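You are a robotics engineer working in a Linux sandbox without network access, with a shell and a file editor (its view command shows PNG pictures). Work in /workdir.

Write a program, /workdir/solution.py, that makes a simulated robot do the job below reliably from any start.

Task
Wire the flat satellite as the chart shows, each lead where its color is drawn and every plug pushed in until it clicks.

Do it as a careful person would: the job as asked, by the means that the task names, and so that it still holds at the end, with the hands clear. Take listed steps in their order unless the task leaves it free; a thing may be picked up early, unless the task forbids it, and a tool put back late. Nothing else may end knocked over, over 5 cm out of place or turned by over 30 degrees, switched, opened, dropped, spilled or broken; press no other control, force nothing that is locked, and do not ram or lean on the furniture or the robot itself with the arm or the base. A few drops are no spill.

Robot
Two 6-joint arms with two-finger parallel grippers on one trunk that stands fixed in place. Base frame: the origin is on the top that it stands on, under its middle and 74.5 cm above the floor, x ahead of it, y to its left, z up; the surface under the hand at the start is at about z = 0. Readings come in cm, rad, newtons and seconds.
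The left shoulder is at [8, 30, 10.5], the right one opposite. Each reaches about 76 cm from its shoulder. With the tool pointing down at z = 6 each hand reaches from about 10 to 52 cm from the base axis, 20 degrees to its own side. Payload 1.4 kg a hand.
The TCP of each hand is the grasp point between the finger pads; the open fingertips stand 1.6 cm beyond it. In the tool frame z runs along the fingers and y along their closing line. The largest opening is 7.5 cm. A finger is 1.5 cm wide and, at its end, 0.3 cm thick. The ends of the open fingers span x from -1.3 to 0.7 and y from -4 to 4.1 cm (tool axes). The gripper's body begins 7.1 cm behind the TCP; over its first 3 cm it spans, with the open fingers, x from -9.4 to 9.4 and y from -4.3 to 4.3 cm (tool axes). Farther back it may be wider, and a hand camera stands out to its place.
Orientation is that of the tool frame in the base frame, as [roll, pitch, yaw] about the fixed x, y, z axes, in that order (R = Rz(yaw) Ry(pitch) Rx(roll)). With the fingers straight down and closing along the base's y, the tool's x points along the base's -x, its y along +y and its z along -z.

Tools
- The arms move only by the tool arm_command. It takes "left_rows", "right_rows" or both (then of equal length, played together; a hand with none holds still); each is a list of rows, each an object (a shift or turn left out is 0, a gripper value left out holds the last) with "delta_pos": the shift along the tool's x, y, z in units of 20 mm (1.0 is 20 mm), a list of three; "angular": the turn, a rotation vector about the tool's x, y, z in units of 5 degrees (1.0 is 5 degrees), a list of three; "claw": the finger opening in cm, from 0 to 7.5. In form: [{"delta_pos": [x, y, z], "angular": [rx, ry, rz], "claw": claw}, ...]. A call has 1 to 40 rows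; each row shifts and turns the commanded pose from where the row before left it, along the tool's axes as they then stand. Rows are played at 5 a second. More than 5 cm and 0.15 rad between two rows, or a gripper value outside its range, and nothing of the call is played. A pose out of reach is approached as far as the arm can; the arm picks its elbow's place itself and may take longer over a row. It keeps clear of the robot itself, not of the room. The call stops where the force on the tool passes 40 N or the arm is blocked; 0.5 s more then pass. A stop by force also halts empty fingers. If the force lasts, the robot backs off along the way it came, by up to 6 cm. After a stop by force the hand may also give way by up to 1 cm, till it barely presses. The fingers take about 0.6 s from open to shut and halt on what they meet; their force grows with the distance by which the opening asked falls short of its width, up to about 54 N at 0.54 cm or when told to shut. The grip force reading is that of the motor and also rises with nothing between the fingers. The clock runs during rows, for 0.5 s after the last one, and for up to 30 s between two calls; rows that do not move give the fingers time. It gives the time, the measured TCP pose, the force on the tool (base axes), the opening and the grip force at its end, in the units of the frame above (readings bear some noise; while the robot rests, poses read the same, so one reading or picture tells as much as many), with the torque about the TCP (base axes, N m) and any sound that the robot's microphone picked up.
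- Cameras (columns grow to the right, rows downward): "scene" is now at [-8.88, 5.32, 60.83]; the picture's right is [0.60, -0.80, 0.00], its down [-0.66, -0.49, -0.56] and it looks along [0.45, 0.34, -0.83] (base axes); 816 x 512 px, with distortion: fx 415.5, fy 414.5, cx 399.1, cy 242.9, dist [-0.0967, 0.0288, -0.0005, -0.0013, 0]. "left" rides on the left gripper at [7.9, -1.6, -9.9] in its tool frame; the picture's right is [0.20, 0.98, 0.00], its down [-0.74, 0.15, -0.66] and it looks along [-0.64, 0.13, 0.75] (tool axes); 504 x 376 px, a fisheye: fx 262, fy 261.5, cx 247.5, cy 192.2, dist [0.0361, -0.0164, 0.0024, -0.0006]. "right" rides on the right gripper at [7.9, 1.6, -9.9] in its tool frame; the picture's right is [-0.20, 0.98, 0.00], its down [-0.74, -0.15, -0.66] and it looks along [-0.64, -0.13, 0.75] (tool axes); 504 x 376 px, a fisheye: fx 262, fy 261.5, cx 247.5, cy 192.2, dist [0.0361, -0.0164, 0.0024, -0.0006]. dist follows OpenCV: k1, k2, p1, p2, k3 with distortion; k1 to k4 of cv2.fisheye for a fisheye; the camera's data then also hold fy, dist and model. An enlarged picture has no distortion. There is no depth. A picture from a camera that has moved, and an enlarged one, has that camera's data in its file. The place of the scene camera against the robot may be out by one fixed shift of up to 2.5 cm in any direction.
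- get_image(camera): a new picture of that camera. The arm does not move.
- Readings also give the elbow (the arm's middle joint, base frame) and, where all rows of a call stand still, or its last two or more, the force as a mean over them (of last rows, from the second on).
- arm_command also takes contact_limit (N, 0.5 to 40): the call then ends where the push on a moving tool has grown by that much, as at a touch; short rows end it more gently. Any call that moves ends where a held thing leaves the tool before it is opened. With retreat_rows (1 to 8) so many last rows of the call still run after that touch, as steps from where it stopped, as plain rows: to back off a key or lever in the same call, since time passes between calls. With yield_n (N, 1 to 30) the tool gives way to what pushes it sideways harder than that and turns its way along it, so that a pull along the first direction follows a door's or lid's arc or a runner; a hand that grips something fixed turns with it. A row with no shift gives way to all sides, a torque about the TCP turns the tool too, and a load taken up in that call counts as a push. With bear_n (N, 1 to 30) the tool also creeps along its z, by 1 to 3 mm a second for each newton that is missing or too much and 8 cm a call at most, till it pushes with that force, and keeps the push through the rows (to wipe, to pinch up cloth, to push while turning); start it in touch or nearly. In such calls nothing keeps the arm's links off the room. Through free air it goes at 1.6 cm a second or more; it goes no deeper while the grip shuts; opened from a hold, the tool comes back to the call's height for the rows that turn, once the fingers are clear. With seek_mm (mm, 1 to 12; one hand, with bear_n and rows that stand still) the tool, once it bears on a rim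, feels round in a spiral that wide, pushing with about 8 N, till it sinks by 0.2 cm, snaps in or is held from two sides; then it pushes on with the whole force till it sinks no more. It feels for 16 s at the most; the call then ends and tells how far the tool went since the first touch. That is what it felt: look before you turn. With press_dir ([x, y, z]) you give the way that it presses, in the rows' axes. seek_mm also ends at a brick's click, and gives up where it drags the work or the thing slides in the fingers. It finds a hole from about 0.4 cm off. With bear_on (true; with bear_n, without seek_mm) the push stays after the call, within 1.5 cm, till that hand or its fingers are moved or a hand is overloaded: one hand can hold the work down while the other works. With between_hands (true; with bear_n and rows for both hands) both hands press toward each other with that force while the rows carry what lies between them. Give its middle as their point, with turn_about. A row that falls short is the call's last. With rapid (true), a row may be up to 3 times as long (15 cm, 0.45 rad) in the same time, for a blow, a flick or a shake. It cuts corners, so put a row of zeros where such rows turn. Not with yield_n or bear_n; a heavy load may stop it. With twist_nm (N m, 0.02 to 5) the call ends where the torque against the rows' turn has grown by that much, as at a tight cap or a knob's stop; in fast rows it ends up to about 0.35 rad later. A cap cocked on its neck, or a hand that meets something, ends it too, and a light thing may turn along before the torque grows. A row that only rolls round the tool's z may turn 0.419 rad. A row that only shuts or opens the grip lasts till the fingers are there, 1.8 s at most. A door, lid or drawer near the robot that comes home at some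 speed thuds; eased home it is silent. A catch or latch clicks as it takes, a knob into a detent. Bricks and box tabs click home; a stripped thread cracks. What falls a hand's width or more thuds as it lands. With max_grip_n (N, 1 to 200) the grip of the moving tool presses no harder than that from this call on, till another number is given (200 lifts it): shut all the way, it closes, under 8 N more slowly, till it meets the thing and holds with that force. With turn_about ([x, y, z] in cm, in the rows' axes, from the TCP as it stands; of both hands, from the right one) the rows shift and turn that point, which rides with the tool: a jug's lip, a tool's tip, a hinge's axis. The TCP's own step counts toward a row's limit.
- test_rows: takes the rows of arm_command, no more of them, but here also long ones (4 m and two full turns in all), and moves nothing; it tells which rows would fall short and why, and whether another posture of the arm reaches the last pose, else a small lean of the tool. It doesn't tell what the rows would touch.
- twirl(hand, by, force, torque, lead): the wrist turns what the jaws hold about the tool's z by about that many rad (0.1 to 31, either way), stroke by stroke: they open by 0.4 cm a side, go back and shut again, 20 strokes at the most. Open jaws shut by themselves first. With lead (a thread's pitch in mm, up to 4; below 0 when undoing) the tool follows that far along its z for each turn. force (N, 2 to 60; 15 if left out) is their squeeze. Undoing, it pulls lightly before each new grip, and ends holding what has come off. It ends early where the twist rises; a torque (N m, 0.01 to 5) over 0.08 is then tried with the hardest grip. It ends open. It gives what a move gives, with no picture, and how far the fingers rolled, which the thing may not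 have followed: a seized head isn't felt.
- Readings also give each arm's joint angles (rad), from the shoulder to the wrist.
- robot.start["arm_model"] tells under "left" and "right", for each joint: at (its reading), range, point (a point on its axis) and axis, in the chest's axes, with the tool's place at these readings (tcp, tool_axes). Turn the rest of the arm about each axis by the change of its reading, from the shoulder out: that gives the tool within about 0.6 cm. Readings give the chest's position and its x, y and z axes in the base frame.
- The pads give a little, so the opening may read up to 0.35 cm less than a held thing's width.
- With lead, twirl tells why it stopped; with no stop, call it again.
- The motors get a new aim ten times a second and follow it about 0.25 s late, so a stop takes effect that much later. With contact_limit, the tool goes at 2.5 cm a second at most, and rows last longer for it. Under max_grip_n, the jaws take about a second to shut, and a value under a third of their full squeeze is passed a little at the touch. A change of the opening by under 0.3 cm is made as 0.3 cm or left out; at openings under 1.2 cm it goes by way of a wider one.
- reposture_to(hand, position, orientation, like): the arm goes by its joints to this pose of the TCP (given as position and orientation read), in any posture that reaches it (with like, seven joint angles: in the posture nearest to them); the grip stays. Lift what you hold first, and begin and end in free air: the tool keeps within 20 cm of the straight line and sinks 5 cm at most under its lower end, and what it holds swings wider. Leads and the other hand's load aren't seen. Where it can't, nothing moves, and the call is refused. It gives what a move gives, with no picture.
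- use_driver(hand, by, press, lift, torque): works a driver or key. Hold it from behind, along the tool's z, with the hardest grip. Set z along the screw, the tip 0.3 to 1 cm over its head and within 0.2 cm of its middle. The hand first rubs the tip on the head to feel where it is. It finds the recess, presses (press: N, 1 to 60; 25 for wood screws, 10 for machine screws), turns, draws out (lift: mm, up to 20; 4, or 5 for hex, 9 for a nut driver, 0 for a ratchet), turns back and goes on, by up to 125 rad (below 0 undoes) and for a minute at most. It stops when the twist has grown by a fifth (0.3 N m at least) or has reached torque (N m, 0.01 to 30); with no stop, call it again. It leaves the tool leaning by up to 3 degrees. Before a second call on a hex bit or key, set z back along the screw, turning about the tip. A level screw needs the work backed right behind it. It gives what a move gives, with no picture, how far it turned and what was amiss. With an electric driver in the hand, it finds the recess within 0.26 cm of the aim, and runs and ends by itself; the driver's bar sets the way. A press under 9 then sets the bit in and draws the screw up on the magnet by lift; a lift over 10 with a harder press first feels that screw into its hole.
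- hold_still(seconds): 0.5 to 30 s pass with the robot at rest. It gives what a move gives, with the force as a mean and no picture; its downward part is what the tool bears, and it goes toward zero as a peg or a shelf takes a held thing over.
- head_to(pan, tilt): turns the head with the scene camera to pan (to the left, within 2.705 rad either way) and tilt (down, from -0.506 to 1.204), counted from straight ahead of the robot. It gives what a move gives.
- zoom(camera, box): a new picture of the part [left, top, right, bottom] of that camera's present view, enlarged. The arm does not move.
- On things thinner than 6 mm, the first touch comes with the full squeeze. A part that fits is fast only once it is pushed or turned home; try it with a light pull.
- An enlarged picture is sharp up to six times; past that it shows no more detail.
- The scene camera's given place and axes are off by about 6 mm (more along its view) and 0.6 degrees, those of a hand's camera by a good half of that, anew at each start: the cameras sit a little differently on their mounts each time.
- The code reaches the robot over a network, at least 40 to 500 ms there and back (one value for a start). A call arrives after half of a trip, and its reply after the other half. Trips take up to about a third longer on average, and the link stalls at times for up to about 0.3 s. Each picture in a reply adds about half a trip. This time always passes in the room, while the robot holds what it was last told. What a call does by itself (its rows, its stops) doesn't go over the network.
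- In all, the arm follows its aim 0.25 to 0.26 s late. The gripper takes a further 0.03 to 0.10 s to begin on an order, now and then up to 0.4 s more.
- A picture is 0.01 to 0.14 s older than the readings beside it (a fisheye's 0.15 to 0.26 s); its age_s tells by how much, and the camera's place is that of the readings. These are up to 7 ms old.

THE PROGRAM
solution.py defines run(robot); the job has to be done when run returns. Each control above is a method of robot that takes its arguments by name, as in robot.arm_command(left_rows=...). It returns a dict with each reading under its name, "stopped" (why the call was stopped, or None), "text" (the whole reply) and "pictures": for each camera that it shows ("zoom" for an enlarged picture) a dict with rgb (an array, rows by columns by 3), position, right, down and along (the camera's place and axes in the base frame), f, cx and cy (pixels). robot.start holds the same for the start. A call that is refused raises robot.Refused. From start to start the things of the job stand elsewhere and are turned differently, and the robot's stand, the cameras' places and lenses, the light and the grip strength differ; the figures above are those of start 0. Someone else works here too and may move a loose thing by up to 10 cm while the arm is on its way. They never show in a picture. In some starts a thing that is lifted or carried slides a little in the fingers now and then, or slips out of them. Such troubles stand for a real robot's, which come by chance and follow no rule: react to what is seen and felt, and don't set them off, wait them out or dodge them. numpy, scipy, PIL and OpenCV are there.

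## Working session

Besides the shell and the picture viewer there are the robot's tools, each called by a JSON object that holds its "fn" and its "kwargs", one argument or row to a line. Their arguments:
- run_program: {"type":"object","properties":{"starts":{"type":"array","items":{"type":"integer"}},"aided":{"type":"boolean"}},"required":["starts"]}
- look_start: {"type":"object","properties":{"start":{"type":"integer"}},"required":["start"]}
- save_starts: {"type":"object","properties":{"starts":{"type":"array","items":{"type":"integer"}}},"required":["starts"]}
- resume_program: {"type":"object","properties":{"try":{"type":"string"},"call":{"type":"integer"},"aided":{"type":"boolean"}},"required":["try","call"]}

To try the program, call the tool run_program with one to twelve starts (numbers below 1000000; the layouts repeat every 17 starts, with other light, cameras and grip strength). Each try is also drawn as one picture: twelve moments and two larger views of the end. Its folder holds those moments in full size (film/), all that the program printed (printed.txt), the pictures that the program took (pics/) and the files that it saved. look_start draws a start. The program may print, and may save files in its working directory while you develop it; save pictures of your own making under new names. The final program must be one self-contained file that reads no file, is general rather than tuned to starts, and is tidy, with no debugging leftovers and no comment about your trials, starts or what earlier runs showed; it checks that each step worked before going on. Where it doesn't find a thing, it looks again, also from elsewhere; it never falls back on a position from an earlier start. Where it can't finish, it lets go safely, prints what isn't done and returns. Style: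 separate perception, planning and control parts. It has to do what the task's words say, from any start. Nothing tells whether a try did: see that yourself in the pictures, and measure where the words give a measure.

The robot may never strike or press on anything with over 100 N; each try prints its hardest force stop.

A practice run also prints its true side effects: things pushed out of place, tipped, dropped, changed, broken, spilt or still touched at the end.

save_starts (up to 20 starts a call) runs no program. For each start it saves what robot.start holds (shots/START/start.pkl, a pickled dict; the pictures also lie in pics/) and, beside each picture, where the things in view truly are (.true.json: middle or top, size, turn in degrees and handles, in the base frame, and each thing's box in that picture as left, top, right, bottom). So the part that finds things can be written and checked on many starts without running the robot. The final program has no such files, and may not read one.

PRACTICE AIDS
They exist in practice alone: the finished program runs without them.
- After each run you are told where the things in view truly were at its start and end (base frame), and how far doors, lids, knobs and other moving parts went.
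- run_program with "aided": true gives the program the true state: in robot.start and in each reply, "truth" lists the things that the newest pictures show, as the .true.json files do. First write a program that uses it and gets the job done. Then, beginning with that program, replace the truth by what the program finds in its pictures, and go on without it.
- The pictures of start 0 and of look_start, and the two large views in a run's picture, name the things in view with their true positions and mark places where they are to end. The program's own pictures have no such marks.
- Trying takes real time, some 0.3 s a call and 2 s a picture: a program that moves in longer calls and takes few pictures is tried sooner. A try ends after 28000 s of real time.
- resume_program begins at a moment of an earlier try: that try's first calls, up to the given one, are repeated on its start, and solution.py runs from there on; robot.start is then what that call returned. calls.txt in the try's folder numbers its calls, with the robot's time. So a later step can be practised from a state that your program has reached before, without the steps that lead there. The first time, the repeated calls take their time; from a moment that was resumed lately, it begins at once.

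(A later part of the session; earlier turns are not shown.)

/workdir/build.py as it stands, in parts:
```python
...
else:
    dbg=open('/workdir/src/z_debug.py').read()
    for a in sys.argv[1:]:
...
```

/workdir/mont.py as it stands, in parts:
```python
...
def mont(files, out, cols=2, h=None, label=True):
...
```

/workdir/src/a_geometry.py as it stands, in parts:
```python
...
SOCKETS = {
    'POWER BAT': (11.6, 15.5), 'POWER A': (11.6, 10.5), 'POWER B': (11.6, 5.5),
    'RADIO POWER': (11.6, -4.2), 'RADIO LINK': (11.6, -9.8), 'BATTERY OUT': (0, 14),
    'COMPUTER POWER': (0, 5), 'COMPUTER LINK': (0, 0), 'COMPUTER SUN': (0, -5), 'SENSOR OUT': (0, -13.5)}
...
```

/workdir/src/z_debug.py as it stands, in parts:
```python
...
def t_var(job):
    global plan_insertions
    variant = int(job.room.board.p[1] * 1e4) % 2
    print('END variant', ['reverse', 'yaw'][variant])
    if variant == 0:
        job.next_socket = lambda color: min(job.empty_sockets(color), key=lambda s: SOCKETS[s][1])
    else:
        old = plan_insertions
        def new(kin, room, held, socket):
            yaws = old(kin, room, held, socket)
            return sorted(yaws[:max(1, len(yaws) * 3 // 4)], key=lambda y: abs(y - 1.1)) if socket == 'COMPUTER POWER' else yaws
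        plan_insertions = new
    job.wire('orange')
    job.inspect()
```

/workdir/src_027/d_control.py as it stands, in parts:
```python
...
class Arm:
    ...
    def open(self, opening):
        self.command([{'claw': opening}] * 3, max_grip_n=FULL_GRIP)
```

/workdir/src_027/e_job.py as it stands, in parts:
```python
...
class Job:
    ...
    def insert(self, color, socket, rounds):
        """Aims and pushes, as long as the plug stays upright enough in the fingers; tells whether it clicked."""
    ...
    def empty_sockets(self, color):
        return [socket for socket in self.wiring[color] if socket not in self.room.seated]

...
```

{"fn": "run_program", "kwargs": {
  "starts": [200,201,202,203,204,205,206,207,208,209,210,211],
  "aided": true
}}

```text
start 200: the program ran to its end; ended at 203 s after 125 calls; force stops 0; side effects: none; picture: runs/028_start200/film.png
truly, at the start (base frame, cm): red lead middle [24.3, 50.3, 0.4]; red plug middle [14.6, 47.7, 0.7], turned -65.0 degrees; red plug middle [16.5, 43.8, 0.7], turned -65.0 degrees; orange lead middle [26.9, 51.6, 0.5]; orange plug middle [18.0, 56.3, 0.7], turned -106.0 degrees; orange plug middle [16.6, 52.0, 0.7], turned -102.0 degrees; yellow lead middle [43.8, 63.8, 0.3]; yellow plug middle [34.3, 67.1, 0.8], turned -97.0 degrees; yellow plug middle [33.8, 63.0, 0.8], turned -97.0 degrees; blue lead middle [45.1, -11.1, 0.3]; blue plug middle [36.1, -5.9, 0.8], turned -96.0 degrees; blue plug middle [35.7, -10.1, 0.8], turned -96.0 degrees; green lead middle [25.7, -4.8, 0.3]; green plug middle [15.6, -4.0, 0.8], turned -83.0 degrees; green plug middle [16.1, -8.2, 0.8], turned -83.0 degrees; wiring chart middle [56.9, 11.1, 13.3], turned -87.0 degrees
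truly, at the end (base frame, cm): red lead middle [24.3, 50.3, 0.3]; red plug middle [14.5, 47.8, 0.8], turned -63.0 degrees; red plug middle [16.4, 44.0, 0.8], turned -64.0 degrees; orange lead middle [35.0, 32.7, 8.6]; orange plug middle [28.4, 24.5, 4.9], turned -55.0 degrees; orange plug middle [40.0, 30.0, 4.9], turned -99.0 degrees; yellow lead middle [43.8, 63.8, 0.3]; blue lead middle [45.1, -11.1, 0.3]; blue plug middle [36.1, -5.9, 0.8], turned -96.0 degrees; blue plug middle [35.7, -10.1, 0.8], turned -96.0 degrees; green lead middle [25.7, -4.8, 0.3]; green plug middle [15.6, -4.0, 0.8], turned -83.0 degrees; green plug middle [16.1, -8.2, 0.8], turned -83.0 degrees
END variant yaw
With the orange lead: the plug does not turn upright in this grip.
END seated 2 real 336

start 201: the program ran to its end; ended at 27 s after 16 calls; force stops 0; side effects: none; picture: runs/028_start201/film.png
truly, at the start (base frame, cm): red lead middle [36.2, 45.8, 0.3]; red plug middle [26.3, 47.2, 0.8], turned -86.0 degrees; red plug middle [26.6, 43.0, 0.8], turned -86.0 degrees; orange lead middle [20.0, 44.7, 0.4]; orange plug middle [13.6, 43.7, 0.8], turned -113.0 degrees; orange plug middle [12.0, 39.8, 0.8], turned -113.0 degrees; yellow lead middle [18.4, 51.9, 0.3]; yellow plug middle [8.3, 52.5, 0.8], turned -81.0 degrees; yellow plug middle [9.0, 48.4, 0.8], turned -81.0 degrees; blue lead middle [33.4, -24.0, 0.3]; blue plug middle [24.8, -18.8, 0.8], turned -110.0 degrees; blue plug middle [23.4, -22.7, 0.8], turned -110.0 degrees; green lead middle [18.6, -1.4, 0.5]; green plug middle [11.1, 5.6, 0.8], turned -118.0 degrees; green plug middle [9.1, 1.9, 0.8], turned -118.0 degrees; heater collar middle [25.5, 103.0, 1.4], turned -90.0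 degrees
truly, at the end (base frame, cm): red lead middle [36.2, 45.8, 0.3]; red plug middle [26.3, 47.2, 0.8], turned -86.0 degrees; red plug middle [26.6, 43.0, 0.8], turned -86.0 degrees; orange lead middle [20.0, 44.7, 0.4]; orange plug middle [13.6, 43.7, 0.8], turned -113.0 degrees; yellow lead middle [18.4, 51.9, 0.3]; yellow plug middle [8.3, 52.5, 0.8], turned -81.0 degrees; yellow plug middle [9.0, 48.4, 0.8], turned -81.0 degrees; blue lead middle [33.4, -24.0, 0.3]; blue plug middle [24.8, -18.8, 0.8], turned -110.0 degrees; blue plug middle [23.4, -22.7, 0.8], turned -110.0 degrees; green lead middle [18.6, -1.4, 0.5]; green plug middle [11.1, 5.6, 0.8], turned -118.0 degrees; green plug middle [9.1, 1.9, 0.8], turned -118.0 degrees; wiring chart middle [51.7, 18.9, 13.3], turned -86.0 degrees
END variant reverse
Traceback (most recent call last):
  File "solution.py", line 1917, in run
    job = Job(robot); job.prepare(); globals()[SCRIPT](job)
                                     ~~~~~~~~~~~~~~~~~^^^^^
  File "solution.py", line 1943, in t_var
    job.wire('orange')
    ~~~~~~~~^^^^^^^^^^
  File "solution.py", line 1791, in wire
    setbacks += not self.attempt(color, self.lay_anew if stuck else self.connect, color)
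                    ~~~~~~~~~~~~^^^^^^^^^^^^^^^^^^^^^^^^^^^^^^^^^^^^^^^^^^^^^^^^^^^^^^^^
  File "solution.py", line 1776, in attempt
    note('begin', color, self.empty_sockets(color), self)
    ~~~~^^^^^^^^^^^^^^^^^^^^^^^^^^^^^^^^^^^^^^^^^^^^^^^^^
  File "solution.py", line 1865, in note
    pickle.dump((_pack(a[2]), DBG['calls'], {k: v for k, v in DBG['link'].readings.items() if k != 'pictures'}), open(f"ck{DBG['calls']}.pkl", 'wb')); pickle.dump(DBG['moves'], open('moves.pkl', 'wb'))
    ~~~~~~~~~~~^^^^^^^^^^^^^^^^^^^^^^^^^^^^^^^^^^^^^^^^^^^^^^^^^^^^^^^^^^^^^^^^^^^^^^^^^^^^^^^^^^^^^^^^^^^^^^^^^^^^^^^^^^^^^^^^^^^^^^^^^^^^^^^^^^^^^^
AttributeError: Can't get local object 't_var.<locals>.<lambda>'
Traceback (most recent call last):
  File "solution.py", line 1917, in run
    job = Job(robot); job.prepare()
END seated 0 real 39

start 202: the program ran to its end; ended at 191 s after 100 calls; force stops 0; side effects: none; picture: runs/028_start202/film.png
truly, at the start (base frame, cm): red lead middle [30.2, 36.9, 2.8]; red plug middle [21.2, 39.9, 0.7], turned -93.0 degrees; red plug middle [20.9, 35.6, 0.8], turned -93.0 degrees; orange lead middle [42.9, 47.5, 0.3]; orange plug middle [36.6, 55.5, 0.8], turned -129.0 degrees; orange plug middle [33.9, 52.2, 0.8], turned -129.0 degrees; yellow lead middle [41.5, 62.8, 0.3]; yellow plug middle [31.4, 62.2, 0.8], turned -98.0 degrees; blue lead middle [25.1, -14.0, 0.3]; blue plug middle [16.4, -9.0, 0.8], turned -108.0 degrees; blue plug middle [15.1, -12.9, 0.8], turned -108.0 degrees; green lead middle [30.8, -3.8, 0.3]; green plug middle [22.0, 1.1, 0.8], turned -107.0 degrees; green plug middle [20.7, -2.9, 0.8], turned -107.0 degrees
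truly, at the end (base frame, cm): red lead middle [30.4, 37.4, 2.4]; red plug middle [21.5, 40.5, 0.7], turned -102.0 degrees; red plug middle [21.5, 38.8, 0.8], turned -111.0 degrees; orange lead middle [41.0, 31.5, 6.9]; orange plug middle [33.4, 24.5, 4.9], turned -80.0 degrees; orange plug middle [45.0, 30.0, 4.9], turned -78.0 degrees; yellow lead middle [41.5, 62.8, 0.3]; yellow plug middle [31.4, 62.2, 0.8], turned -98.0 degrees; blue lead middle [25.1, -14.0, 0.3]; blue plug middle [16.4, -9.0, 0.8], turned -108.0 degrees; blue plug middle [15.1, -12.9, 0.8], turned -108.0 degrees; green lead middle [30.8, -3.8, 0.3]; green plug middle [22.0, 1.1, 0.8], turned -107.0 degrees; green plug middle [20.7, -2.9, 0.8], turned -107.0 degrees
END variant yaw
END seated 2 real 329

start 203: the program ran to its end; ended at 23 s after 16 calls; force stops 0; side effects: none; picture: runs/028_start203/film.png
truly, at the start (base frame, cm): red lead middle [28.3, 49.5, 0.3]; red plug middle [18.9, 45.8, 0.8], turned -56.0 degrees; red plug middle [21.2, 42.3, 0.8], turned -56.0 degrees; orange lead middle [28.7, 59.0, 0.3]; orange plug middle [19.4, 55.0, 0.8], turned -54.0 degrees; orange plug middle [21.9, 51.6, 0.8], turned -54.0 degrees; yellow lead middle [38.6, 72.1, 0.3]; yellow plug middle [28.5, 71.3, 0.8], turned -73.0 degrees; yellow plug middle [29.7, 67.3, 0.8], turned -73.0 degrees; blue lead middle [20.9, -6.9, 0.3]; blue plug middle [10.9, -8.7, 0.8], turned -68.0 degrees; blue plug middle [12.5, -12.6, 0.8], turned -68.0 degrees; green lead middle [21.9, -1.6, 0.5]; green plug middle [14.8, 5.7, 0.8], turned -120.0 degrees; green plug middle [12.7, 2.1, 0.8], turned -120.0 degrees; wiring chart middle [57.5, 22.4, 13.3], turned -89.0 degrees
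truly, at the end (base frame, cm): red lead middle [28.3, 49.5, 0.3]; red plug middle [21.2, 42.3, 0.8], turned -56.0 degrees; orange lead middle [28.7, 59.0, 0.3]; orange plug middle [19.4, 55.0, 0.8], turned -54.0 degrees; orange plug middle [21.9, 51.6, 0.8], turned -54.0 degrees; yellow lead middle [38.6, 72.1, 0.3]; yellow plug middle [28.5, 71.3, 0.8], turned -73.0 degrees; yellow plug middle [29.7, 67.3, 0.8], turned -73.0 degrees; blue lead middle [20.9, -6.9, 0.3]; green lead middle [21.9, -1.6, 0.5]; green plug middle [14.8, 5.7, 0.8], turned -120.0 degrees; green plug middle [12.7, 2.1, 0.8], turned -120.0 degrees; wiring chart middle [57.5, 22.4, 13.3], turned -89.0 degrees
END variant reverse
Traceback (most recent call last):
  File "solution.py", line 1917, in run
    job = Job(robot); job.prepare(); globals()[SCRIPT](job)
                                     ~~~~~~~~~~~~~~~~~^^^^^
  File "solution.py", line 1943, in t_var
    job.wire('orange')
    ~~~~~~~~^^^^^^^^^^
  File "solution.py", line 1791, in wire
    setbacks += not self.attempt(color, self.lay_anew if stuck else self.connect, color)
                    ~~~~~~~~~~~~^^^^^^^^^^^^^^^^^^^^^^^^^^^^^^^^^^^^^^^^^^^^^^^^^^^^^^^^
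  File "solution.py", line 1776, in attempt
    note('begin', color, self.empty_sockets(color), self)
    ~~~~^^^^^^^^^^^^^^^^^^^^^^^^^^^^^^^^^^^^^^^^^^^^^^^^^
  File "solution.py", line 1865, in note
    pickle.dump((_pack(a[2]), DBG['calls'], {k: v for k, v in DBG['link'].readings.items() if k != 'pictures'}), open(f"ck{DBG['calls']}.pkl", 'wb')); pickle.dump(DBG['moves'], open('moves.pkl', 'wb'))
    ~~~~~~~~~~~^^^^^^^^^^^^^^^^^^^^^^^^^^^^^^^^^^^^^^^^^^^^^^^^^^^^^^^^^^^^^^^^^^^^^^^^^^^^^^^^^^^^^^^^^^^^^^^^^^^^^^^^^^^^^^^^^^^^^^^^^^^^^^^^^^^^^^
AttributeError: Can't get local object 't_var.<locals>.<lambda>'
Traceback (most recent call last):
  File "solution.py", line 1917, in run
    job = Job(robot); job.prepare()
END seated 0 real 40

start 204: the program ran to its end; ended at 181 s after 103 calls; force stops 0; side effects: none; picture: runs/028_start204/film.png
truly, at the start (base frame, cm): red lead middle [23.2, 46.8, 0.5]; red plug middle [13.0, 46.2, 0.7], turned -74.0 degrees; orange lead middle [25.8, 48.6, 0.4]; orange plug middle [17.7, 55.0, 0.8], turned -115.0 degrees; orange plug middle [16.3, 51.0, 0.8], turned -119.0 degrees; yellow lead middle [16.1, 63.6, 0.3]; yellow plug middle [6.8, 59.7, 0.8], turned -55.0 degrees; yellow plug middle [9.2, 56.2, 0.8], turned -55.0 degrees; blue lead middle [34.5, -13.8, 0.3]; blue plug middle [24.5, -12.9, 0.8], turned -83.0 degrees; blue plug middle [24.9, -17.0, 0.8], turned -83.0 degrees; green lead middle [24.6, -6.9, 0.3]; green plug middle [14.4, -6.7, 0.8], turned -79.0 degrees; green plug middle [15.2, -10.8, 0.8], turned -79.0 degrees; wiring chart middle [50.8, 19.3, 13.3], turned -91.0 degrees
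truly, at the end (base frame, cm): red lead middle [19.1, 53.1, 0.6]; red plug middle [13.7, 44.9, 0.8], turned 141.0 degrees; red plug middle [17.7, 43.7, 0.8], turned 175.0 degrees; orange lead middle [31.1, 31.6, 6.6]; orange plug middle [23.4, 24.6, 4.9], turned -103.0 degrees; orange plug middle [35.0, 30.0, 4.9], turned -100.0 degrees; yellow lead middle [16.1, 63.6, 0.3]; yellow plug middle [6.8, 59.7, 0.8], turned -55.0 degrees; yellow plug middle [9.2, 56.2, 0.8], turned -55.0 degrees; blue lead middle [34.5, -13.8, 0.3]; blue plug middle [24.5, -12.9, 0.8], turned -83.0 degrees; blue plug middle [24.9, -17.0, 0.8], turned -83.0 degrees; green lead middle [24.6, -6.9, 0.3]; green plug middle [14.4, -6.7, 0.8], turned -79.0 degrees; green plug middle [15.2, -10.8, 0.8], turned -79.0 degrees
END variant yaw
END seated 2 real 320

start 205: the program ran to its end; ended at 25 s after 16 calls; force stops 0; side effects: none; picture: runs/028_start205/film.png
truly, at the start (base frame, cm): red lead middle [23.8, 35.5, 0.6]; red plug middle [14.6, 34.1, 0.8], turned -69.0 degrees; red plug middle [16.1, 30.2, 0.8], turned -69.0 degrees; orange lead middle [44.0, 49.2, 0.3]; orange plug middle [35.5, 54.6, 0.8], turned -110.0 degrees; orange plug middle [34.1, 50.6, 0.8], turned -110.0 degrees; yellow lead middle [36.7, 65.8, 0.3]; yellow plug middle [27.3, 69.4, 0.8], turned -99.0 degrees; yellow plug middle [26.7, 65.2, 0.8], turned -99.0 degrees; blue lead middle [47.1, -11.6, 0.3]; blue plug middle [37.5, -14.6, 0.8], turned -61.0 degrees; blue plug middle [39.6, -18.3, 0.8], turned -61.0 degrees; green lead middle [30.2, -10.0, 0.3]; green plug middle [23.3, -2.6, 0.8], turned -125.0 degrees; green plug middle [20.9, -6.1, 0.8], turned -125.0 degrees
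truly, at the end (base frame, cm): red lead middle [23.8, 35.5, 0.6]; red plug middle [16.1, 30.2, 0.8], turned -69.0 degrees; orange lead middle [44.0, 49.2, 0.3]; orange plug middle [35.5, 54.6, 0.8], turned -110.0 degrees; orange plug middle [34.1, 50.6, 0.8], turned -110.0 degrees; yellow lead middle [36.7, 65.8, 0.3]; yellow plug middle [27.3, 69.4, 0.8], turned -99.0 degrees; yellow plug middle [26.7, 65.2, 0.8], turned -99.0 degrees; blue lead middle [47.1, -11.6, 0.3]; blue plug middle [37.5, -14.6, 0.8], turned -61.0 degrees; blue plug middle [39.6, -18.3, 0.8], turned -61.0 degrees; green lead middle [30.2, -10.0, 0.3]; green plug middle [23.3, -2.6, 0.8], turned -125.0 degrees; green plug middle [20.9, -6.1, 0.8], turned -125.0 degrees; wiring chart middle [62.6, 16.0, 13.3], turned -91.0 degrees
END variant reverse
Traceback (most recent call last):
  File "solution.py", line 1917, in run
    job = Job(robot); job.prepare(); globals()[SCRIPT](job)
                                     ~~~~~~~~~~~~~~~~~^^^^^
  File "solution.py", line 1943, in t_var
    job.wire('orange')
    ~~~~~~~~^^^^^^^^^^
  File "solution.py", line 1791, in wire
    setbacks += not self.attempt(color, self.lay_anew if stuck else self.connect, color)
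                    ~~~~~~~~~~~~^^^^^^^^^^^^^^^^^^^^^^^^^^^^^^^^^^^^^^^^^^^^^^^^^^^^^^^^
  File "solution.py", line 1776, in attempt
    note('begin', color, self.empty_sockets(color), self)
    ~~~~^^^^^^^^^^^^^^^^^^^^^^^^^^^^^^^^^^^^^^^^^^^^^^^^^
  File "solution.py", line 1865, in note
    pickle.dump((_pack(a[2]), DBG['calls'], {k: v for k, v in DBG['link'].readings.items() if k != 'pictures'}), open(f"ck{DBG['calls']}.pkl", 'wb')); pickle.dump(DBG['moves'], open('moves.pkl', 'wb'))
    ~~~~~~~~~~~^^^^^^^^^^^^^^^^^^^^^^^^^^^^^^^^^^^^^^^^^^^^^^^^^^^^^^^^^^^^^^^^^^^^^^^^^^^^^^^^^^^^^^^^^^^^^^^^^^^^^^^^^^^^^^^^^^^^^^^^^^^^^^^^^^^^^^
AttributeError: Can't get local object 't_var.<locals>.<lambda>'
Traceback (most recent call last):
  File "solution.py", line 1917, in run
    job = Job(robot); job.prepare()
END seated 0 real 40

start 206: the program ran to its end; ended at 195 s after 100 calls; force stops 0; side effects: none; picture: runs/028_start206/film.png
truly, at the start (base frame, cm): red lead middle [26.0, 38.9, 0.5]; red plug middle [16.9, 35.3, 0.8], turned -64.0 degrees; red plug middle [18.8, 31.5, 0.8], turned -64.0 degrees; orange lead middle [28.3, 42.7, 0.6]; orange plug middle [20.8, 49.3, 0.8], turned -123.0 degrees; orange plug middle [18.5, 45.8, 0.8], turned -123.0 degrees; yellow lead middle [48.4, 75.8, 0.3]; yellow plug middle [39.4, 71.2, 0.8], turned -51.0 degrees; yellow plug middle [42.0, 68.0, 0.8], turned -51.0 degrees; blue lead middle [24.9, -16.5, 0.3]; blue plug middle [16.6, -10.8, 0.8], turned -113.0 degrees; blue plug middle [15.0, -14.6, 0.8], turned -113.0 degrees; green lead middle [29.4, -0.1, 0.5]; green plug middle [21.1, 6.2, 0.8], turned -109.0 degrees; green plug middle [19.8, 2.2, 0.8], turned -109.0 degrees; heater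 collar middle [35.5, 103.0, 1.4], turned -90.0 degrees
truly, at the end (base frame, cm): red lead middle [26.0, 38.9, 0.5]; red plug middle [16.9, 35.3, 0.8], turned -64.0 degrees; red plug middle [18.8, 31.5, 0.8], turned -63.0 degrees; orange lead middle [40.5, 32.4, 8.3]; orange plug middle [33.4, 24.5, 4.9], turned -80.0 degrees; orange plug middle [45.0, 30.0, 4.9], turned -100.0 degrees; yellow lead middle [48.4, 75.8, 0.3]; yellow plug middle [42.0, 68.0, 0.8], turned -51.0 degrees; blue lead middle [24.9, -16.5, 0.3]; blue plug middle [16.6, -10.8, 0.8], turned -113.0 degrees; blue plug middle [15.0, -14.6, 0.8], turned -113.0 degrees; green lead middle [29.4, -0.1, 0.5]; green plug middle [21.1, 6.2, 0.8], turned -109.0 degrees; green plug middle [19.8, 2.2, 0.8], turned -109.0 degrees
END variant yaw
END seated 2 real 320

start 207: the program ran to its end; ended at 21 s after 16 calls; force stops 0; side effects: none; picture: runs/028_start207/film.png
truly, at the start (base frame, cm): red lead middle [34.3, 41.9, 0.3]; red plug middle [25.8, 46.3, 0.8], turned -115.0 degrees; red plug middle [24.0, 42.5, 0.8], turned -115.0 degrees; orange lead middle [45.6, 52.4, 0.3]; orange plug middle [35.7, 54.8, 0.8], turned -92.0 degrees; orange plug middle [35.6, 50.6, 0.8], turned -92.0 degrees; yellow lead middle [37.0, 68.8, 0.3]; yellow plug middle [27.2, 66.1, 0.8], turned -63.0 degrees; yellow plug middle [29.1, 62.4, 0.8], turned -63.0 degrees; blue lead middle [28.9, -8.0, 0.3]; blue plug middle [19.6, -11.9, 0.8], turned -56.0 degrees; blue plug middle [22.0, -15.3, 0.8], turned -56.0 degrees; green lead middle [45.4, -6.8, 0.3]; green plug middle [36.4, -6.1, 0.8], turned -90.0 degrees; green plug middle [36.4, -10.3, 0.8], turned -89.0 degrees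; heater collar middle [35.5, 103.0, 1.4], turned -90.0 degrees
truly, at the end (base frame, cm): red lead middle [34.3, 41.9, 0.3]; red plug middle [25.8, 46.3, 0.8], turned -115.0 degrees; red plug middle [24.0, 42.5, 0.8], turned -115.0 degrees; orange lead middle [45.6, 52.4, 0.3]; orange plug middle [35.7, 54.8, 0.8], turned -92.0 degrees; orange plug middle [35.6, 50.6, 0.8], turned -92.0 degrees; yellow lead middle [37.0, 68.8, 0.3]; yellow plug middle [27.2, 66.1, 0.8], turned -63.0 degrees; yellow plug middle [29.1, 62.4, 0.8], turned -63.0 degrees; blue lead middle [28.9, -8.0, 0.3]; blue plug middle [22.0, -15.3, 0.8], turned -56.0 degrees; green lead middle [45.4, -6.8, 0.3]; green plug middle [36.4, -6.1, 0.8], turned -90.0 degrees; green plug middle [36.4, -10.3, 0.8], turned -89.0 degrees; wiring chart middle [60.4, 14.5, 13.3], turned -91.0 degrees
END variant reverse
Traceback (most recent call last):
  File "solution.py", line 1917, in run
    job = Job(robot); job.prepare(); globals()[SCRIPT](job)
                                     ~~~~~~~~~~~~~~~~~^^^^^
  File "solution.py", line 1943, in t_var
    job.wire('orange')
    ~~~~~~~~^^^^^^^^^^
  File "solution.py", line 1791, in wire
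    setbacks += not self.attempt(color, self.lay_anew if stuck else self.connect, color)
                    ~~~~~~~~~~~~^^^^^^^^^^^^^^^^^^^^^^^^^^^^^^^^^^^^^^^^^^^^^^^^^^^^^^^^
  File "solution.py", line 1776, in attempt
    note('begin', color, self.empty_sockets(color), self)
    ~~~~^^^^^^^^^^^^^^^^^^^^^^^^^^^^^^^^^^^^^^^^^^^^^^^^^
  File "solution.py", line 1865, in note
    pickle.dump((_pack(a[2]), DBG['calls'], {k: v for k, v in DBG['link'].readings.items() if k != 'pictures'}), open(f"ck{DBG['calls']}.pkl", 'wb')); pickle.dump(DBG['moves'], open('moves.pkl', 'wb'))
    ~~~~~~~~~~~^^^^^^^^^^^^^^^^^^^^^^^^^^^^^^^^^^^^^^^^^^^^^^^^^^^^^^^^^^^^^^^^^^^^^^^^^^^^^^^^^^^^^^^^^^^^^^^^^^^^^^^^^^^^^^^^^^^^^^^^^^^^^^^^^^^^^^
AttributeError: Can't get local object 't_var.<locals>.<lambda>'
Traceback (most recent call last):
  File "solution.py", line 1917, in run
    job = Job(robot); job.prepare()
END seated 0 real 38

start 208: the program ran to its end; ended at 22 s after 16 calls; force stops 0; side effects: none; picture: runs/028_start208/film.png
truly, at the start (base frame, cm): red lead middle [31.8, 51.3, 0.3]; red plug middle [21.9, 49.1, 0.8], turned -64.0 degrees; red plug middle [23.9, 44.7, 0.8], turned -62.0 degrees; orange lead middle [21.4, 48.0, 0.3]; orange plug middle [11.3, 47.2, 0.8], turned -73.0 degrees; orange plug middle [12.5, 43.1, 0.8], turned -73.0 degrees; yellow lead middle [17.3, 65.6, 0.3]; yellow plug middle [7.6, 68.6, 0.8], turned -95.0 degrees; yellow plug middle [7.2, 64.5, 0.8], turned -95.0 degrees; blue lead middle [13.9, -9.7, 0.3]; blue plug middle [3.8, -9.7, 0.8], turned -78.0 degrees; blue plug middle [4.7, -13.8, 0.8], turned -78.0 degrees; green lead middle [24.9, -7.5, 0.4]; green plug middle [15.2, -4.5, 0.8], turned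 -95.0 degrees; green plug middle [14.8, -8.7, 0.8], turned -95.0 degrees; wiring chart middle [46.3, 23.6, 13.3], turned -85.0 degrees
truly, at the end (base frame, cm): red lead middle [31.8, 51.3, 0.3]; red plug middle [21.9, 49.1, 0.8], turned -64.0 degrees; red plug middle [23.9, 44.7, 0.8], turned -62.0 degrees; orange lead middle [21.4, 48.0, 0.3]; orange plug middle [11.3, 47.2, 0.8], turned -73.0 degrees; yellow lead middle [17.3, 65.6, 0.3]; yellow plug middle [7.6, 68.6, 0.8], turned -95.0 degrees; yellow plug middle [7.2, 64.5, 0.8], turned -95.0 degrees; blue lead middle [13.9, -9.7, 0.3]; blue plug middle [3.8, -9.7, 0.8], turned -78.0 degrees; blue plug middle [4.7, -13.8, 0.8], turned -78.0 degrees; green lead middle [24.9, -7.5, 0.4]; green plug middle [15.2, -4.5, 0.8], turned -95.0 degrees; green plug middle [14.8, -8.7, 0.8], turned -95.0 degrees; wiring chart middle [46.3, 23.6, 13.3], turned -85.0 degrees
END variant reverse
Traceback (most recent call last):
  File "solution.py", line 1917, in run
    job = Job(robot); job.prepare(); globals()[SCRIPT](job)
                                     ~~~~~~~~~~~~~~~~~^^^^^
  File "solution.py", line 1943, in t_var
    job.wire('orange')
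    ~~~~~~~~^^^^^^^^^^
  File "solution.py", line 1791, in wire
    setbacks += not self.attempt(color, self.lay_anew if stuck else self.connect, color)
                    ~~~~~~~~~~~~^^^^^^^^^^^^^^^^^^^^^^^^^^^^^^^^^^^^^^^^^^^^^^^^^^^^^^^^
  File "solution.py", line 1776, in attempt
    note('begin', color, self.empty_sockets(color), self)
    ~~~~^^^^^^^^^^^^^^^^^^^^^^^^^^^^^^^^^^^^^^^^^^^^^^^^^
  File "solution.py", line 1865, in note
    pickle.dump((_pack(a[2]), DBG['calls'], {k: v for k, v in DBG['link'].readings.items() if k != 'pictures'}), open(f"ck{DBG['calls']}.pkl", 'wb')); pickle.dump(DBG['moves'], open('moves.pkl', 'wb'))
    ~~~~~~~~~~~^^^^^^^^^^^^^^^^^^^^^^^^^^^^^^^^^^^^^^^^^^^^^^^^^^^^^^^^^^^^^^^^^^^^^^^^^^^^^^^^^^^^^^^^^^^^^^^^^^^^^^^^^^^^^^^^^^^^^^^^^^^^^^^^^^^^^^
AttributeError: Can't get local object 't_var.<locals>.<lambda>'
Traceback (most recent call last):
  File "solution.py", line 1917, in run
    job = Job(robot); job.prepare()
END seated 0 real 36

start 209: the program ran to its end; ended at 223 s after 120 calls; force stops 0; side effects: none; picture: runs/028_start209/film.png
truly, at the start (base frame, cm): red lead middle [23.2, 36.9, 0.7]; red plug middle [17.6, 37.4, 0.8], turned -130.0 degrees; red plug middle [14.9, 34.2, 0.8], turned -130.0 degrees; orange lead middle [44.3, 54.7, 0.3]; orange plug middle [34.2, 54.8, 0.8], turned -78.0 degrees; orange plug middle [35.1, 50.7, 0.8], turned -78.0 degrees; yellow lead middle [35.8, 72.9, 0.3]; yellow plug middle [26.5, 68.8, 0.8], turned -54.0 degrees; yellow plug middle [29.0, 65.4, 0.8], turned -54.0 degrees; blue lead middle [45.5, -18.0, 0.3]; blue plug middle [36.0, -14.6, 0.8], turned -97.0 degrees; blue plug middle [35.5, -18.8, 0.8], turned -97.0 degrees; green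 lead middle [35.1, -10.1, 0.3]; green plug middle [27.2, -4.0, 0.8], turned -120.0 degrees; green plug middle [25.1, -7.6, 0.8], turned -120.0 degrees
truly, at the end (base frame, cm): red lead middle [23.3, 36.9, 0.7]; red plug middle [18.6, 38.5, 0.8], turned -145.0 degrees; red plug middle [14.9, 34.2, 0.8], turned -130.0 degrees; orange lead middle [40.4, 32.6, 7.7]; orange plug middle [33.4, 24.5, 4.9], turned -79.0 degrees; orange plug middle [45.0, 30.0, 4.9], turned -77.0 degrees; yellow plug middle [26.5, 68.8, 0.8], turned -54.0 degrees; yellow plug middle [29.0, 65.4, 0.8], turned -54.0 degrees; blue lead middle [45.5, -18.0, 0.3]; blue plug middle [36.0, -14.6, 0.8], turned -97.0 degrees; blue plug middle [35.5, -18.8, 0.8], turned -97.0 degrees; green lead middle [35.1, -10.1, 0.3]; green plug middle [27.2, -4.0, 0.8], turned -120.0 degrees; green plug middle [25.1, -7.6, 0.8], turned -120.0 degrees
END variant yaw
With the orange lead: the plug does not turn upright in this grip.
END seated 2 real 362

start 210: the program ran to its end; ended at 237 s after 122 calls; force stops 0; side effects: none; picture: runs/028_start210/film.png
truly, at the start (base frame, cm): red lead middle [28.6, 42.9, 0.3]; red plug middle [19.5, 47.0, 0.8], turned -106.0 degrees; red plug middle [18.4, 43.0, 0.8], turned -106.0 degrees; orange lead middle [18.3, 51.8, 0.3]; orange plug middle [8.6, 48.8, 0.8], turned -61.0 degrees; orange plug middle [10.7, 45.1, 0.8], turned -61.0 degrees; yellow lead middle [38.7, 73.6, 0.3]; yellow plug middle [29.2, 70.3, 0.8], turned -59.0 degrees; yellow plug middle [31.4, 66.7, 0.8], turned -59.0 degrees; blue lead middle [20.6, -15.9, 0.3]; blue plug middle [11.3, -12.2, 0.8], turned -100.0 degrees; blue plug middle [10.5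, -16.3, 0.8], turned -100.0 degrees; green lead middle [32.2, -1.9, 0.3]; green plug middle [21.9, -3.3, 0.8], turned -53.0 degrees; green plug middle [24.4, -6.7, 0.8], turned -53.0 degrees; wiring chart middle [51.7, 21.5, 13.3], turned -88.0 degrees
truly, at the end (base frame, cm): red lead middle [28.6, 42.7, 0.3]; red plug middle [19.5, 47.0, 0.8], turned -106.0 degrees; red plug middle [18.5, 43.0, 0.8], turned -109.0 degrees; orange lead middle [30.5, 32.6, 7.8]; orange plug middle [23.4, 24.5, 4.9], turned -80.0 degrees; orange plug middle [35.0, 30.0, 4.9], turned -77.0 degrees; yellow lead middle [38.7, 73.6, 0.3]; blue lead middle [20.6, -15.9, 0.3]; blue plug middle [11.3, -12.2, 0.8], turned -100.0 degrees; blue plug middle [10.5, -16.3, 0.8], turned -100.0 degrees; green lead middle [32.2, -1.9, 0.3]; green plug middle [21.9, -3.3, 0.8], turned -53.0 degrees; green plug middle [24.4, -6.7, 0.8], turned -53.0 degrees
END variant yaw
With the orange lead: the plug does not turn upright in this grip.
END seated 2 real 384

start 211: the program ran to its end; ended at 22 s after 16 calls; force stops 0; side effects: none; picture: runs/028_start211/film.png
truly, at the start (base frame, cm): red lead middle [34.4, 48.2, 0.3]; red plug middle [24.3, 47.3, 0.8], turned -72.0 degrees; red plug middle [25.6, 43.4, 0.8], turned -73.0 degrees; orange lead middle [19.8, 48.0, 0.3]; orange plug middle [10.8, 52.7, 0.8], turned -105.0 degrees; orange plug middle [9.7, 48.7, 0.8], turned -105.0 degrees; yellow lead middle [15.7, 64.3, 0.3]; yellow plug middle [5.6, 62.9, 0.8], turned -70.0 degrees; yellow plug middle [7.1, 59.0, 0.8], turned -70.0 degrees; blue lead middle [21.0, -6.0, 0.3]; blue plug middle [11.0, -4.6, 0.8], turned -86.0 degrees; blue plug middle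 [11.3, -8.8, 0.8], turned -86.0 degrees; green lead middle [15.5, 3.4, 0.5]; green plug middle [7.2, 8.9, 0.8], turned -80.0 degrees; green plug middle [7.9, 4.8, 0.8], turned -80.0 degrees; wiring chart middle [52.6, 19.9, 13.3], turned -88.0 degrees
truly, at the end (base frame, cm): red lead middle [34.4, 48.2, 0.3]; red plug middle [24.3, 47.3, 0.8], turned -72.0 degrees; red plug middle [25.6, 43.4, 0.8], turned -73.0 degrees; orange lead middle [19.8, 48.0, 0.3]; orange plug middle [10.8, 52.7, 0.8], turned -105.0 degrees; orange plug middle [9.7, 48.7, 0.8], turned -105.0 degrees; yellow lead middle [15.7, 64.3, 0.3]; yellow plug middle [5.6, 62.9, 0.8], turned -70.0 degrees; yellow plug middle [7.1, 59.0, 0.8], turned -70.0 degrees; blue lead middle [21.0, -6.0, 0.3]; blue plug middle [11.0, -4.6, 0.8], turned -86.0 degrees; blue plug middle [11.3, -8.8, 0.8], turned -86.0 degrees; green lead middle [15.5, 3.4, 0.5]; green plug middle [7.2, 8.9, 0.8], turned -80.0 degrees; green plug middle [7.9, 4.8, 0.8], turned -80.0 degrees; wiring chart middle [52.6, 19.9, 13.3], turned -88.0 degrees
END variant reverse
Traceback (most recent call last):
  File "solution.py", line 1917, in run
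    job = Job(robot); job.prepare(); globals()[SCRIPT](job)
                                     ~~~~~~~~~~~~~~~~~^^^^^
  File "solution.py", line 1943, in t_var
    job.wire('orange')
    ~~~~~~~~^^^^^^^^^^
  File "solution.py", line 1791, in wire
    setbacks += not self.attempt(color, self.lay_anew if stuck else self.connect, color)
                    ~~~~~~~~~~~~^^^^^^^^^^^^^^^^^^^^^^^^^^^^^^^^^^^^^^^^^^^^^^^^^^^^^^^^
  File "solution.py", line 1776, in attempt
    note('begin', color, self.empty_sockets(color), self)
    ~~~~^^^^^^^^^^^^^^^^^^^^^^^^^^^^^^^^^^^^^^^^^^^^^^^^^
  File "solution.py", line 1865, in note
    pickle.dump((_pack(a[2]), DBG['calls'], {k: v for k, v in DBG['link'].readings.items() if k != 'pictures'}), open(f"ck{DBG['calls']}.pkl", 'wb')); pickle.dump(DBG['moves'], open('moves.pkl', 'wb'))
    ~~~~~~~~~~~^^^^^^^^^^^^^^^^^^^^^^^^^^^^^^^^^^^^^^^^^^^^^^^^^^^^^^^^^^^^^^^^^^^^^^^^^^^^^^^^^^^^^^^^^^^^^^^^^^^^^^^^^^^^^^^^^^^^^^^^^^^^^^^^^^^^^^
AttributeError: Can't get local object 't_var.<locals>.<lambda>'
Traceback (most recent call last):
  File "solution.py", line 1917, in run
    job = Job(robot); job.prepare()
END seated 0 real 36
```

```bash
cd /workdir && cat > dev/ends.py <<'EOF'
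import cv2,glob,os,sys
sys.path.insert(0,'/workdir')
from mont import mont
ims=[]
x0,x1,y1=map(int,sys.argv[4].split(',')) if len(sys.argv)>4 else (40,760,430)
for d in sorted(sum([glob.glob('/workdir/runs/'+p) for p in sys.argv[1].split(',')],[])):
    if len(open(d+'/calls.txt').readlines())<30: continue
    f=sorted(glob.glob(d+'/pics/*_zoom.png'),key=lambda p:int(os.path.basename(p).split('_')[0]))[-1]
    im=cv2.imread(f)[:y1,x0:x1].copy(); cv2.putText(im,d[-12:-9]+' '+d[-3:],(4,26),0,0.9,(255,0,255),2); ims.append(im)
mont(ims,'/workdir/v/a.png',int(sys.argv[2]),int(sys.argv[3]))
EOF
python3 - <<'EOF'
import re
s=open('/workdir/src/z_debug.py').read()
s=s.replace("variant = int(job.room.board.p[1] * 1e4) % 2","variant = 0").replace("job.next_socket = lambda color: min(job.empty_sockets(color), key=lambda s: SOCKETS[s][1])","Job.next_socket = lambda self, color: min(self.empty_sockets(color), key=lambda s: SOCKETS[s][1])")
open('/workdir/src/z_debug.py','w').write(s)
EOF
python3 build.py "SCRIPT='t_var'" MAX_REAL=1200; grep -h "yaw COMP" runs/028_*/log.txt
```

```text
173s #104 yaw COMPUTER POWER 65.0
155s #80 yaw COMPUTER POWER 65.0
145s #81 yaw COMPUTER POWER 65.0
159s #80 yaw COMPUTER POWER 65.0
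187s #99 yaw COMPUTER POWER 65.0
193s #98 yaw COMPUTER POWER 65.0
```

{"fn": "run_program", "kwargs": {
  "starts": [200,203,204,205,208,209],
  "aided": true
}}

```text
start 200: the program ran to its end; ended at 171 s after 104 calls; force stops 0; side effects: none; picture: runs/029_start200/film.png
truly, at the start (base frame, cm): red lead middle [24.3, 50.3, 0.4]; red plug middle [14.6, 47.7, 0.7], turned -65.0 degrees; red plug middle [16.5, 43.8, 0.7], turned -65.0 degrees; orange lead middle [26.9, 51.6, 0.5]; orange plug middle [18.0, 56.3, 0.7], turned -106.0 degrees; orange plug middle [16.6, 52.0, 0.7], turned -102.0 degrees; yellow lead middle [43.8, 63.8, 0.3]; yellow plug middle [34.3, 67.1, 0.8], turned -97.0 degrees; yellow plug middle [33.8, 63.0, 0.8], turned -97.0 degrees; blue lead middle [45.1, -11.1, 0.3]; blue plug middle [36.1, -5.9, 0.8], turned -96.0 degrees; blue plug middle [35.7, -10.1, 0.8], turned -96.0 degrees; green lead middle [25.7, -4.8, 0.3]; green plug middle [15.6, -4.0, 0.8], turned -83.0 degrees; green plug middle [16.1, -8.2, 0.8], turned -83.0 degrees; wiring chart middle [56.9, 11.1, 13.3], turned -87.0 degrees
truly, at the end (base frame, cm): red lead middle [24.1, 50.5, 0.3]; orange lead middle [37.8, 23.3, 9.8]; orange plug middle [40.0, 30.0, 4.9], turned -109.0 degrees; orange plug middle [28.4, 24.5, 4.9], turned -110.0 degrees; yellow lead middle [43.8, 63.8, 0.3]; blue lead middle [45.1, -11.1, 0.3]; blue plug middle [36.1, -5.9, 0.8], turned -96.0 degrees; blue plug middle [35.7, -10.1, 0.8], turned -96.0 degrees; green lead middle [25.7, -4.8, 0.3]; green plug middle [15.6, -4.0, 0.8], turned -83.0 degrees; green plug middle [16.1, -8.2, 0.8], turned -83.0 degrees
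END variant reverse
END seated 2 real 341

start 203: the program ran to its end; ended at 166 s after 99 calls; force stops 0; side effects: none; picture: runs/029_start203/film.png
truly, at the start (base frame, cm): red lead middle [28.3, 49.5, 0.3]; red plug middle [18.9, 45.8, 0.8], turned -56.0 degrees; red plug middle [21.2, 42.3, 0.8], turned -56.0 degrees; orange lead middle [28.7, 59.0, 0.3]; orange plug middle [19.4, 55.0, 0.8], turned -54.0 degrees; orange plug middle [21.9, 51.6, 0.8], turned -54.0 degrees; yellow lead middle [38.6, 72.1, 0.3]; yellow plug middle [28.5, 71.3, 0.8], turned -73.0 degrees; yellow plug middle [29.7, 67.3, 0.8], turned -73.0 degrees; blue lead middle [20.9, -6.9, 0.3]; blue plug middle [10.9, -8.7, 0.8], turned -68.0 degrees; blue plug middle [12.5, -12.6, 0.8], turned -68.0 degrees; green lead middle [21.9, -1.6, 0.5]; green plug middle [14.8, 5.7, 0.8], turned -120.0 degrees; green plug middle [12.7, 2.1, 0.8], turned -120.0 degrees; wiring chart middle [57.5, 22.4, 13.3], turned -89.0 degrees
truly, at the end (base frame, cm): red lead middle [28.2, 49.5, 0.3]; red plug middle [18.9, 45.8, 0.8], turned -56.0 degrees; red plug middle [21.1, 42.4, 0.8], turned -56.0 degrees; orange lead middle [37.1, 22.6, 8.4]; orange plug middle [40.0, 30.0, 4.9], turned -108.0 degrees; orange plug middle [28.4, 24.5, 4.9], turned -88.0 degrees; yellow lead middle [38.6, 72.1, 0.3]; blue lead middle [20.9, -6.9, 0.3]; blue plug middle [10.9, -8.7, 0.8], turned -68.0 degrees; blue plug middle [12.5, -12.6, 0.8], turned -68.0 degrees; green lead middle [21.9, -1.6, 0.5]; green plug middle [14.8, 5.7, 0.8], turned -120.0 degrees; green plug middle [12.7, 2.1, 0.8], turned -120.0 degrees
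END variant reverse
END seated 2 real 328

start 204: the program ran to its end; ended at 184 s after 103 calls; force stops 0; side effects: none; picture: runs/029_start204/film.png
truly, at the start (base frame, cm): red lead middle [23.2, 46.8, 0.5]; red plug middle [13.0, 46.2, 0.7], turned -74.0 degrees; orange lead middle [25.8, 48.6, 0.4]; orange plug middle [17.7, 55.0, 0.8], turned -115.0 degrees; orange plug middle [16.3, 51.0, 0.8], turned -119.0 degrees; yellow lead middle [16.1, 63.6, 0.3]; yellow plug middle [6.8, 59.7, 0.8], turned -55.0 degrees; yellow plug middle [9.2, 56.2, 0.8], turned -55.0 degrees; blue lead middle [34.5, -13.8, 0.3]; blue plug middle [24.5, -12.9, 0.8], turned -83.0 degrees; blue plug middle [24.9, -17.0, 0.8], turned -83.0 degrees; green lead middle [24.6, -6.9, 0.3]; green plug middle [14.4, -6.7, 0.8], turned -79.0 degrees; green plug middle [15.2, -10.8, 0.8], turned -79.0 degrees; wiring chart middle [50.8, 19.3, 13.3], turned -91.0 degrees
truly, at the end (base frame, cm): orange lead middle [32.1, 22.6, 7.3]; orange plug middle [35.0, 30.0, 4.9], turned -112.0 degrees; orange plug middle [23.4, 24.5, 4.9], turned -95.0 degrees; yellow lead middle [16.1, 63.6, 0.3]; yellow plug middle [6.8, 59.7, 0.8], turned -55.0 degrees; yellow plug middle [9.2, 56.2, 0.8], turned -55.0 degrees; blue lead middle [34.5, -13.8, 0.3]; blue plug middle [24.5, -12.9, 0.8], turned -83.0 degrees; blue plug middle [24.9, -17.0, 0.8], turned -83.0 degrees; green lead middle [24.6, -6.9, 0.3]; green plug middle [14.4, -6.7, 0.8], turned -79.0 degrees; green plug middle [15.2, -10.8, 0.8], turned -79.0 degrees
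END variant reverse
END seated 2 real 336

start 205: the program ran to its end; ended at 178 s after 100 calls; force stops 0; side effects: none; picture: runs/029_start205/film.png
truly, at the start (base frame, cm): red lead middle [23.8, 35.5, 0.6]; red plug middle [14.6, 34.1, 0.8], turned -69.0 degrees; red plug middle [16.1, 30.2, 0.8], turned -69.0 degrees; orange lead middle [44.0, 49.2, 0.3]; orange plug middle [35.5, 54.6, 0.8], turned -110.0 degrees; orange plug middle [34.1, 50.6, 0.8], turned -110.0 degrees; yellow lead middle [36.7, 65.8, 0.3]; yellow plug middle [27.3, 69.4, 0.8], turned -99.0 degrees; yellow plug middle [26.7, 65.2, 0.8], turned -99.0 degrees; blue lead middle [47.1, -11.6, 0.3]; blue plug middle [37.5, -14.6, 0.8], turned -61.0 degrees; blue plug middle [39.6, -18.3, 0.8], turned -61.0 degrees; green lead middle [30.2, -10.0, 0.3]; green plug middle [23.3, -2.6, 0.8], turned -125.0 degrees; green plug middle [20.9, -6.1, 0.8], turned -125.0 degrees
truly, at the end (base frame, cm): red lead middle [23.8, 35.6, 0.6]; red plug middle [14.6, 34.1, 0.8], turned -69.0 degrees; red plug middle [16.1, 30.2, 0.8], turned -69.0 degrees; orange lead middle [42.7, 23.3, 7.7]; orange plug middle [45.0, 30.0, 4.9], turned -155.0 degrees; orange plug middle [33.4, 24.5, 4.9], turned -83.0 degrees; yellow lead middle [36.7, 65.8, 0.3]; blue lead middle [47.1, -11.6, 0.3]; blue plug middle [37.5, -14.6, 0.8], turned -61.0 degrees; blue plug middle [39.6, -18.3, 0.8], turned -61.0 degrees; green lead middle [30.2, -10.0, 0.3]; green plug middle [23.3, -2.6, 0.8], turned -125.0 degrees; green plug middle [20.9, -6.1, 0.8], turned -125.0 degrees
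END variant reverse
END seated 2 real 341

start 208: the program ran to its end; ended at 433 s after 230 calls; force stops 1, the hardest at 45 N; side effects: none; picture: runs/029_start208/film.png
truly, at the start (base frame, cm): red lead middle [31.8, 51.3, 0.3]; red plug middle [21.9, 49.1, 0.8], turned -64.0 degrees; red plug middle [23.9, 44.7, 0.8], turned -62.0 degrees; orange lead middle [21.4, 48.0, 0.3]; orange plug middle [11.3, 47.2, 0.8], turned -73.0 degrees; orange plug middle [12.5, 43.1, 0.8], turned -73.0 degrees; yellow lead middle [17.3, 65.6, 0.3]; yellow plug middle [7.6, 68.6, 0.8], turned -95.0 degrees; yellow plug middle [7.2, 64.5, 0.8], turned -95.0 degrees; blue lead middle [13.9, -9.7, 0.3]; blue plug middle [3.8, -9.7, 0.8], turned -78.0 degrees; blue plug middle [4.7, -13.8, 0.8], turned -78.0 degrees; green lead middle [24.9, -7.5, 0.4]; green plug middle [15.2, -4.5, 0.8], turned -95.0 degrees; green plug middle [14.8, -8.7, 0.8], turned -95.0 degrees; wiring chart middle [46.3, 23.6, 13.3], turned -85.0 degrees
truly, at the end (base frame, cm): red lead middle [21.0, 53.6, 0.3]; red plug middle [23.5, 43.8, 0.8], turned -7.0 degrees; orange lead middle [18.1, 24.0, 5.6]; orange plug middle [18.4, 24.6, 4.9], turned -15.0 degrees; orange plug middle [14.7, 11.1, 4.3], turned -4.0 degrees; yellow lead middle [17.3, 65.6, 0.3]; yellow plug middle [7.6, 68.6, 0.8], turned -95.0 degrees; yellow plug middle [7.2, 64.5, 0.8], turned -95.0 degrees; blue lead middle [13.9, -9.7, 0.3]; blue plug middle [3.8, -9.7, 0.8], turned -78.0 degrees; blue plug middle [4.7, -13.8, 0.8], turned -78.0 degrees; green lead middle [24.9, -7.5, 0.4]; green plug middle [15.2, -4.5, 0.8], turned -95.0 degrees; green plug middle [14.8, -8.7, 0.8], turned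 -95.0 degrees
END variant reverse
With the orange lead: the orange plug is not where it was seen.
With the orange lead: the orange plug is not where it was seen.
With the orange lead: the left arm fell short.
With the orange lead: the left arm fell short.
With the orange lead: the left arm stopped in row 2 (left hand): the force on the tool passed its limit at 45 
With the orange lead: the left arm fell short.
With the orange lead: the orange plug is not where it was seen.
END seated 1 real 772

start 209: the program ran to its end; ended at 227 s after 123 calls; force stops 0; side effects: none; picture: runs/029_start209/film.png
truly, at the start (base frame, cm): red lead middle [23.2, 36.9, 0.7]; red plug middle [17.6, 37.4, 0.8], turned -130.0 degrees; red plug middle [14.9, 34.2, 0.8], turned -130.0 degrees; orange lead middle [44.3, 54.7, 0.3]; orange plug middle [34.2, 54.8, 0.8], turned -78.0 degrees; orange plug middle [35.1, 50.7, 0.8], turned -78.0 degrees; yellow lead middle [35.8, 72.9, 0.3]; yellow plug middle [26.5, 68.8, 0.8], turned -54.0 degrees; yellow plug middle [29.0, 65.4, 0.8], turned -54.0 degrees; blue lead middle [45.5, -18.0, 0.3]; blue plug middle [36.0, -14.6, 0.8], turned -97.0 degrees; blue plug middle [35.5, -18.8, 0.8], turned -97.0 degrees; green lead middle [35.1, -10.1, 0.3]; green plug middle [27.2, -4.0, 0.8], turned -120.0 degrees; green plug middle [25.1, -7.6, 0.8], turned -120.0 degrees
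truly, at the end (base frame, cm): red lead middle [23.7, 26.4, 1.3]; red plug middle [17.9, 24.7, 0.8], turned 70.0 degrees; red plug middle [24.0, 37.2, 0.8], turned 54.0 degrees; orange lead middle [42.4, 23.1, 6.8]; orange plug middle [45.1, 30.0, 4.9], turned -154.0 degrees; orange plug middle [33.4, 24.5, 4.9], turned -83.0 degrees; blue lead middle [45.5, -18.0, 0.3]; blue plug middle [36.0, -14.6, 0.8], turned -97.0 degrees; blue plug middle [35.5, -18.8, 0.8], turned -97.0 degrees; green lead middle [35.1, -10.1, 0.3]; green plug middle [27.2, -4.0, 0.8], turned -120.0 degrees; green plug middle [25.1, -7.6, 0.8], turned -120.0 degrees
END variant reverse
With the orange lead: the plug is not plain to see in the fingers.
END seated 2 real 461
```

```bash
cd /workdir && python3 dev/ends.py '028_*,029_*' 6 260 40,460,400
```

```text
(no output)
```

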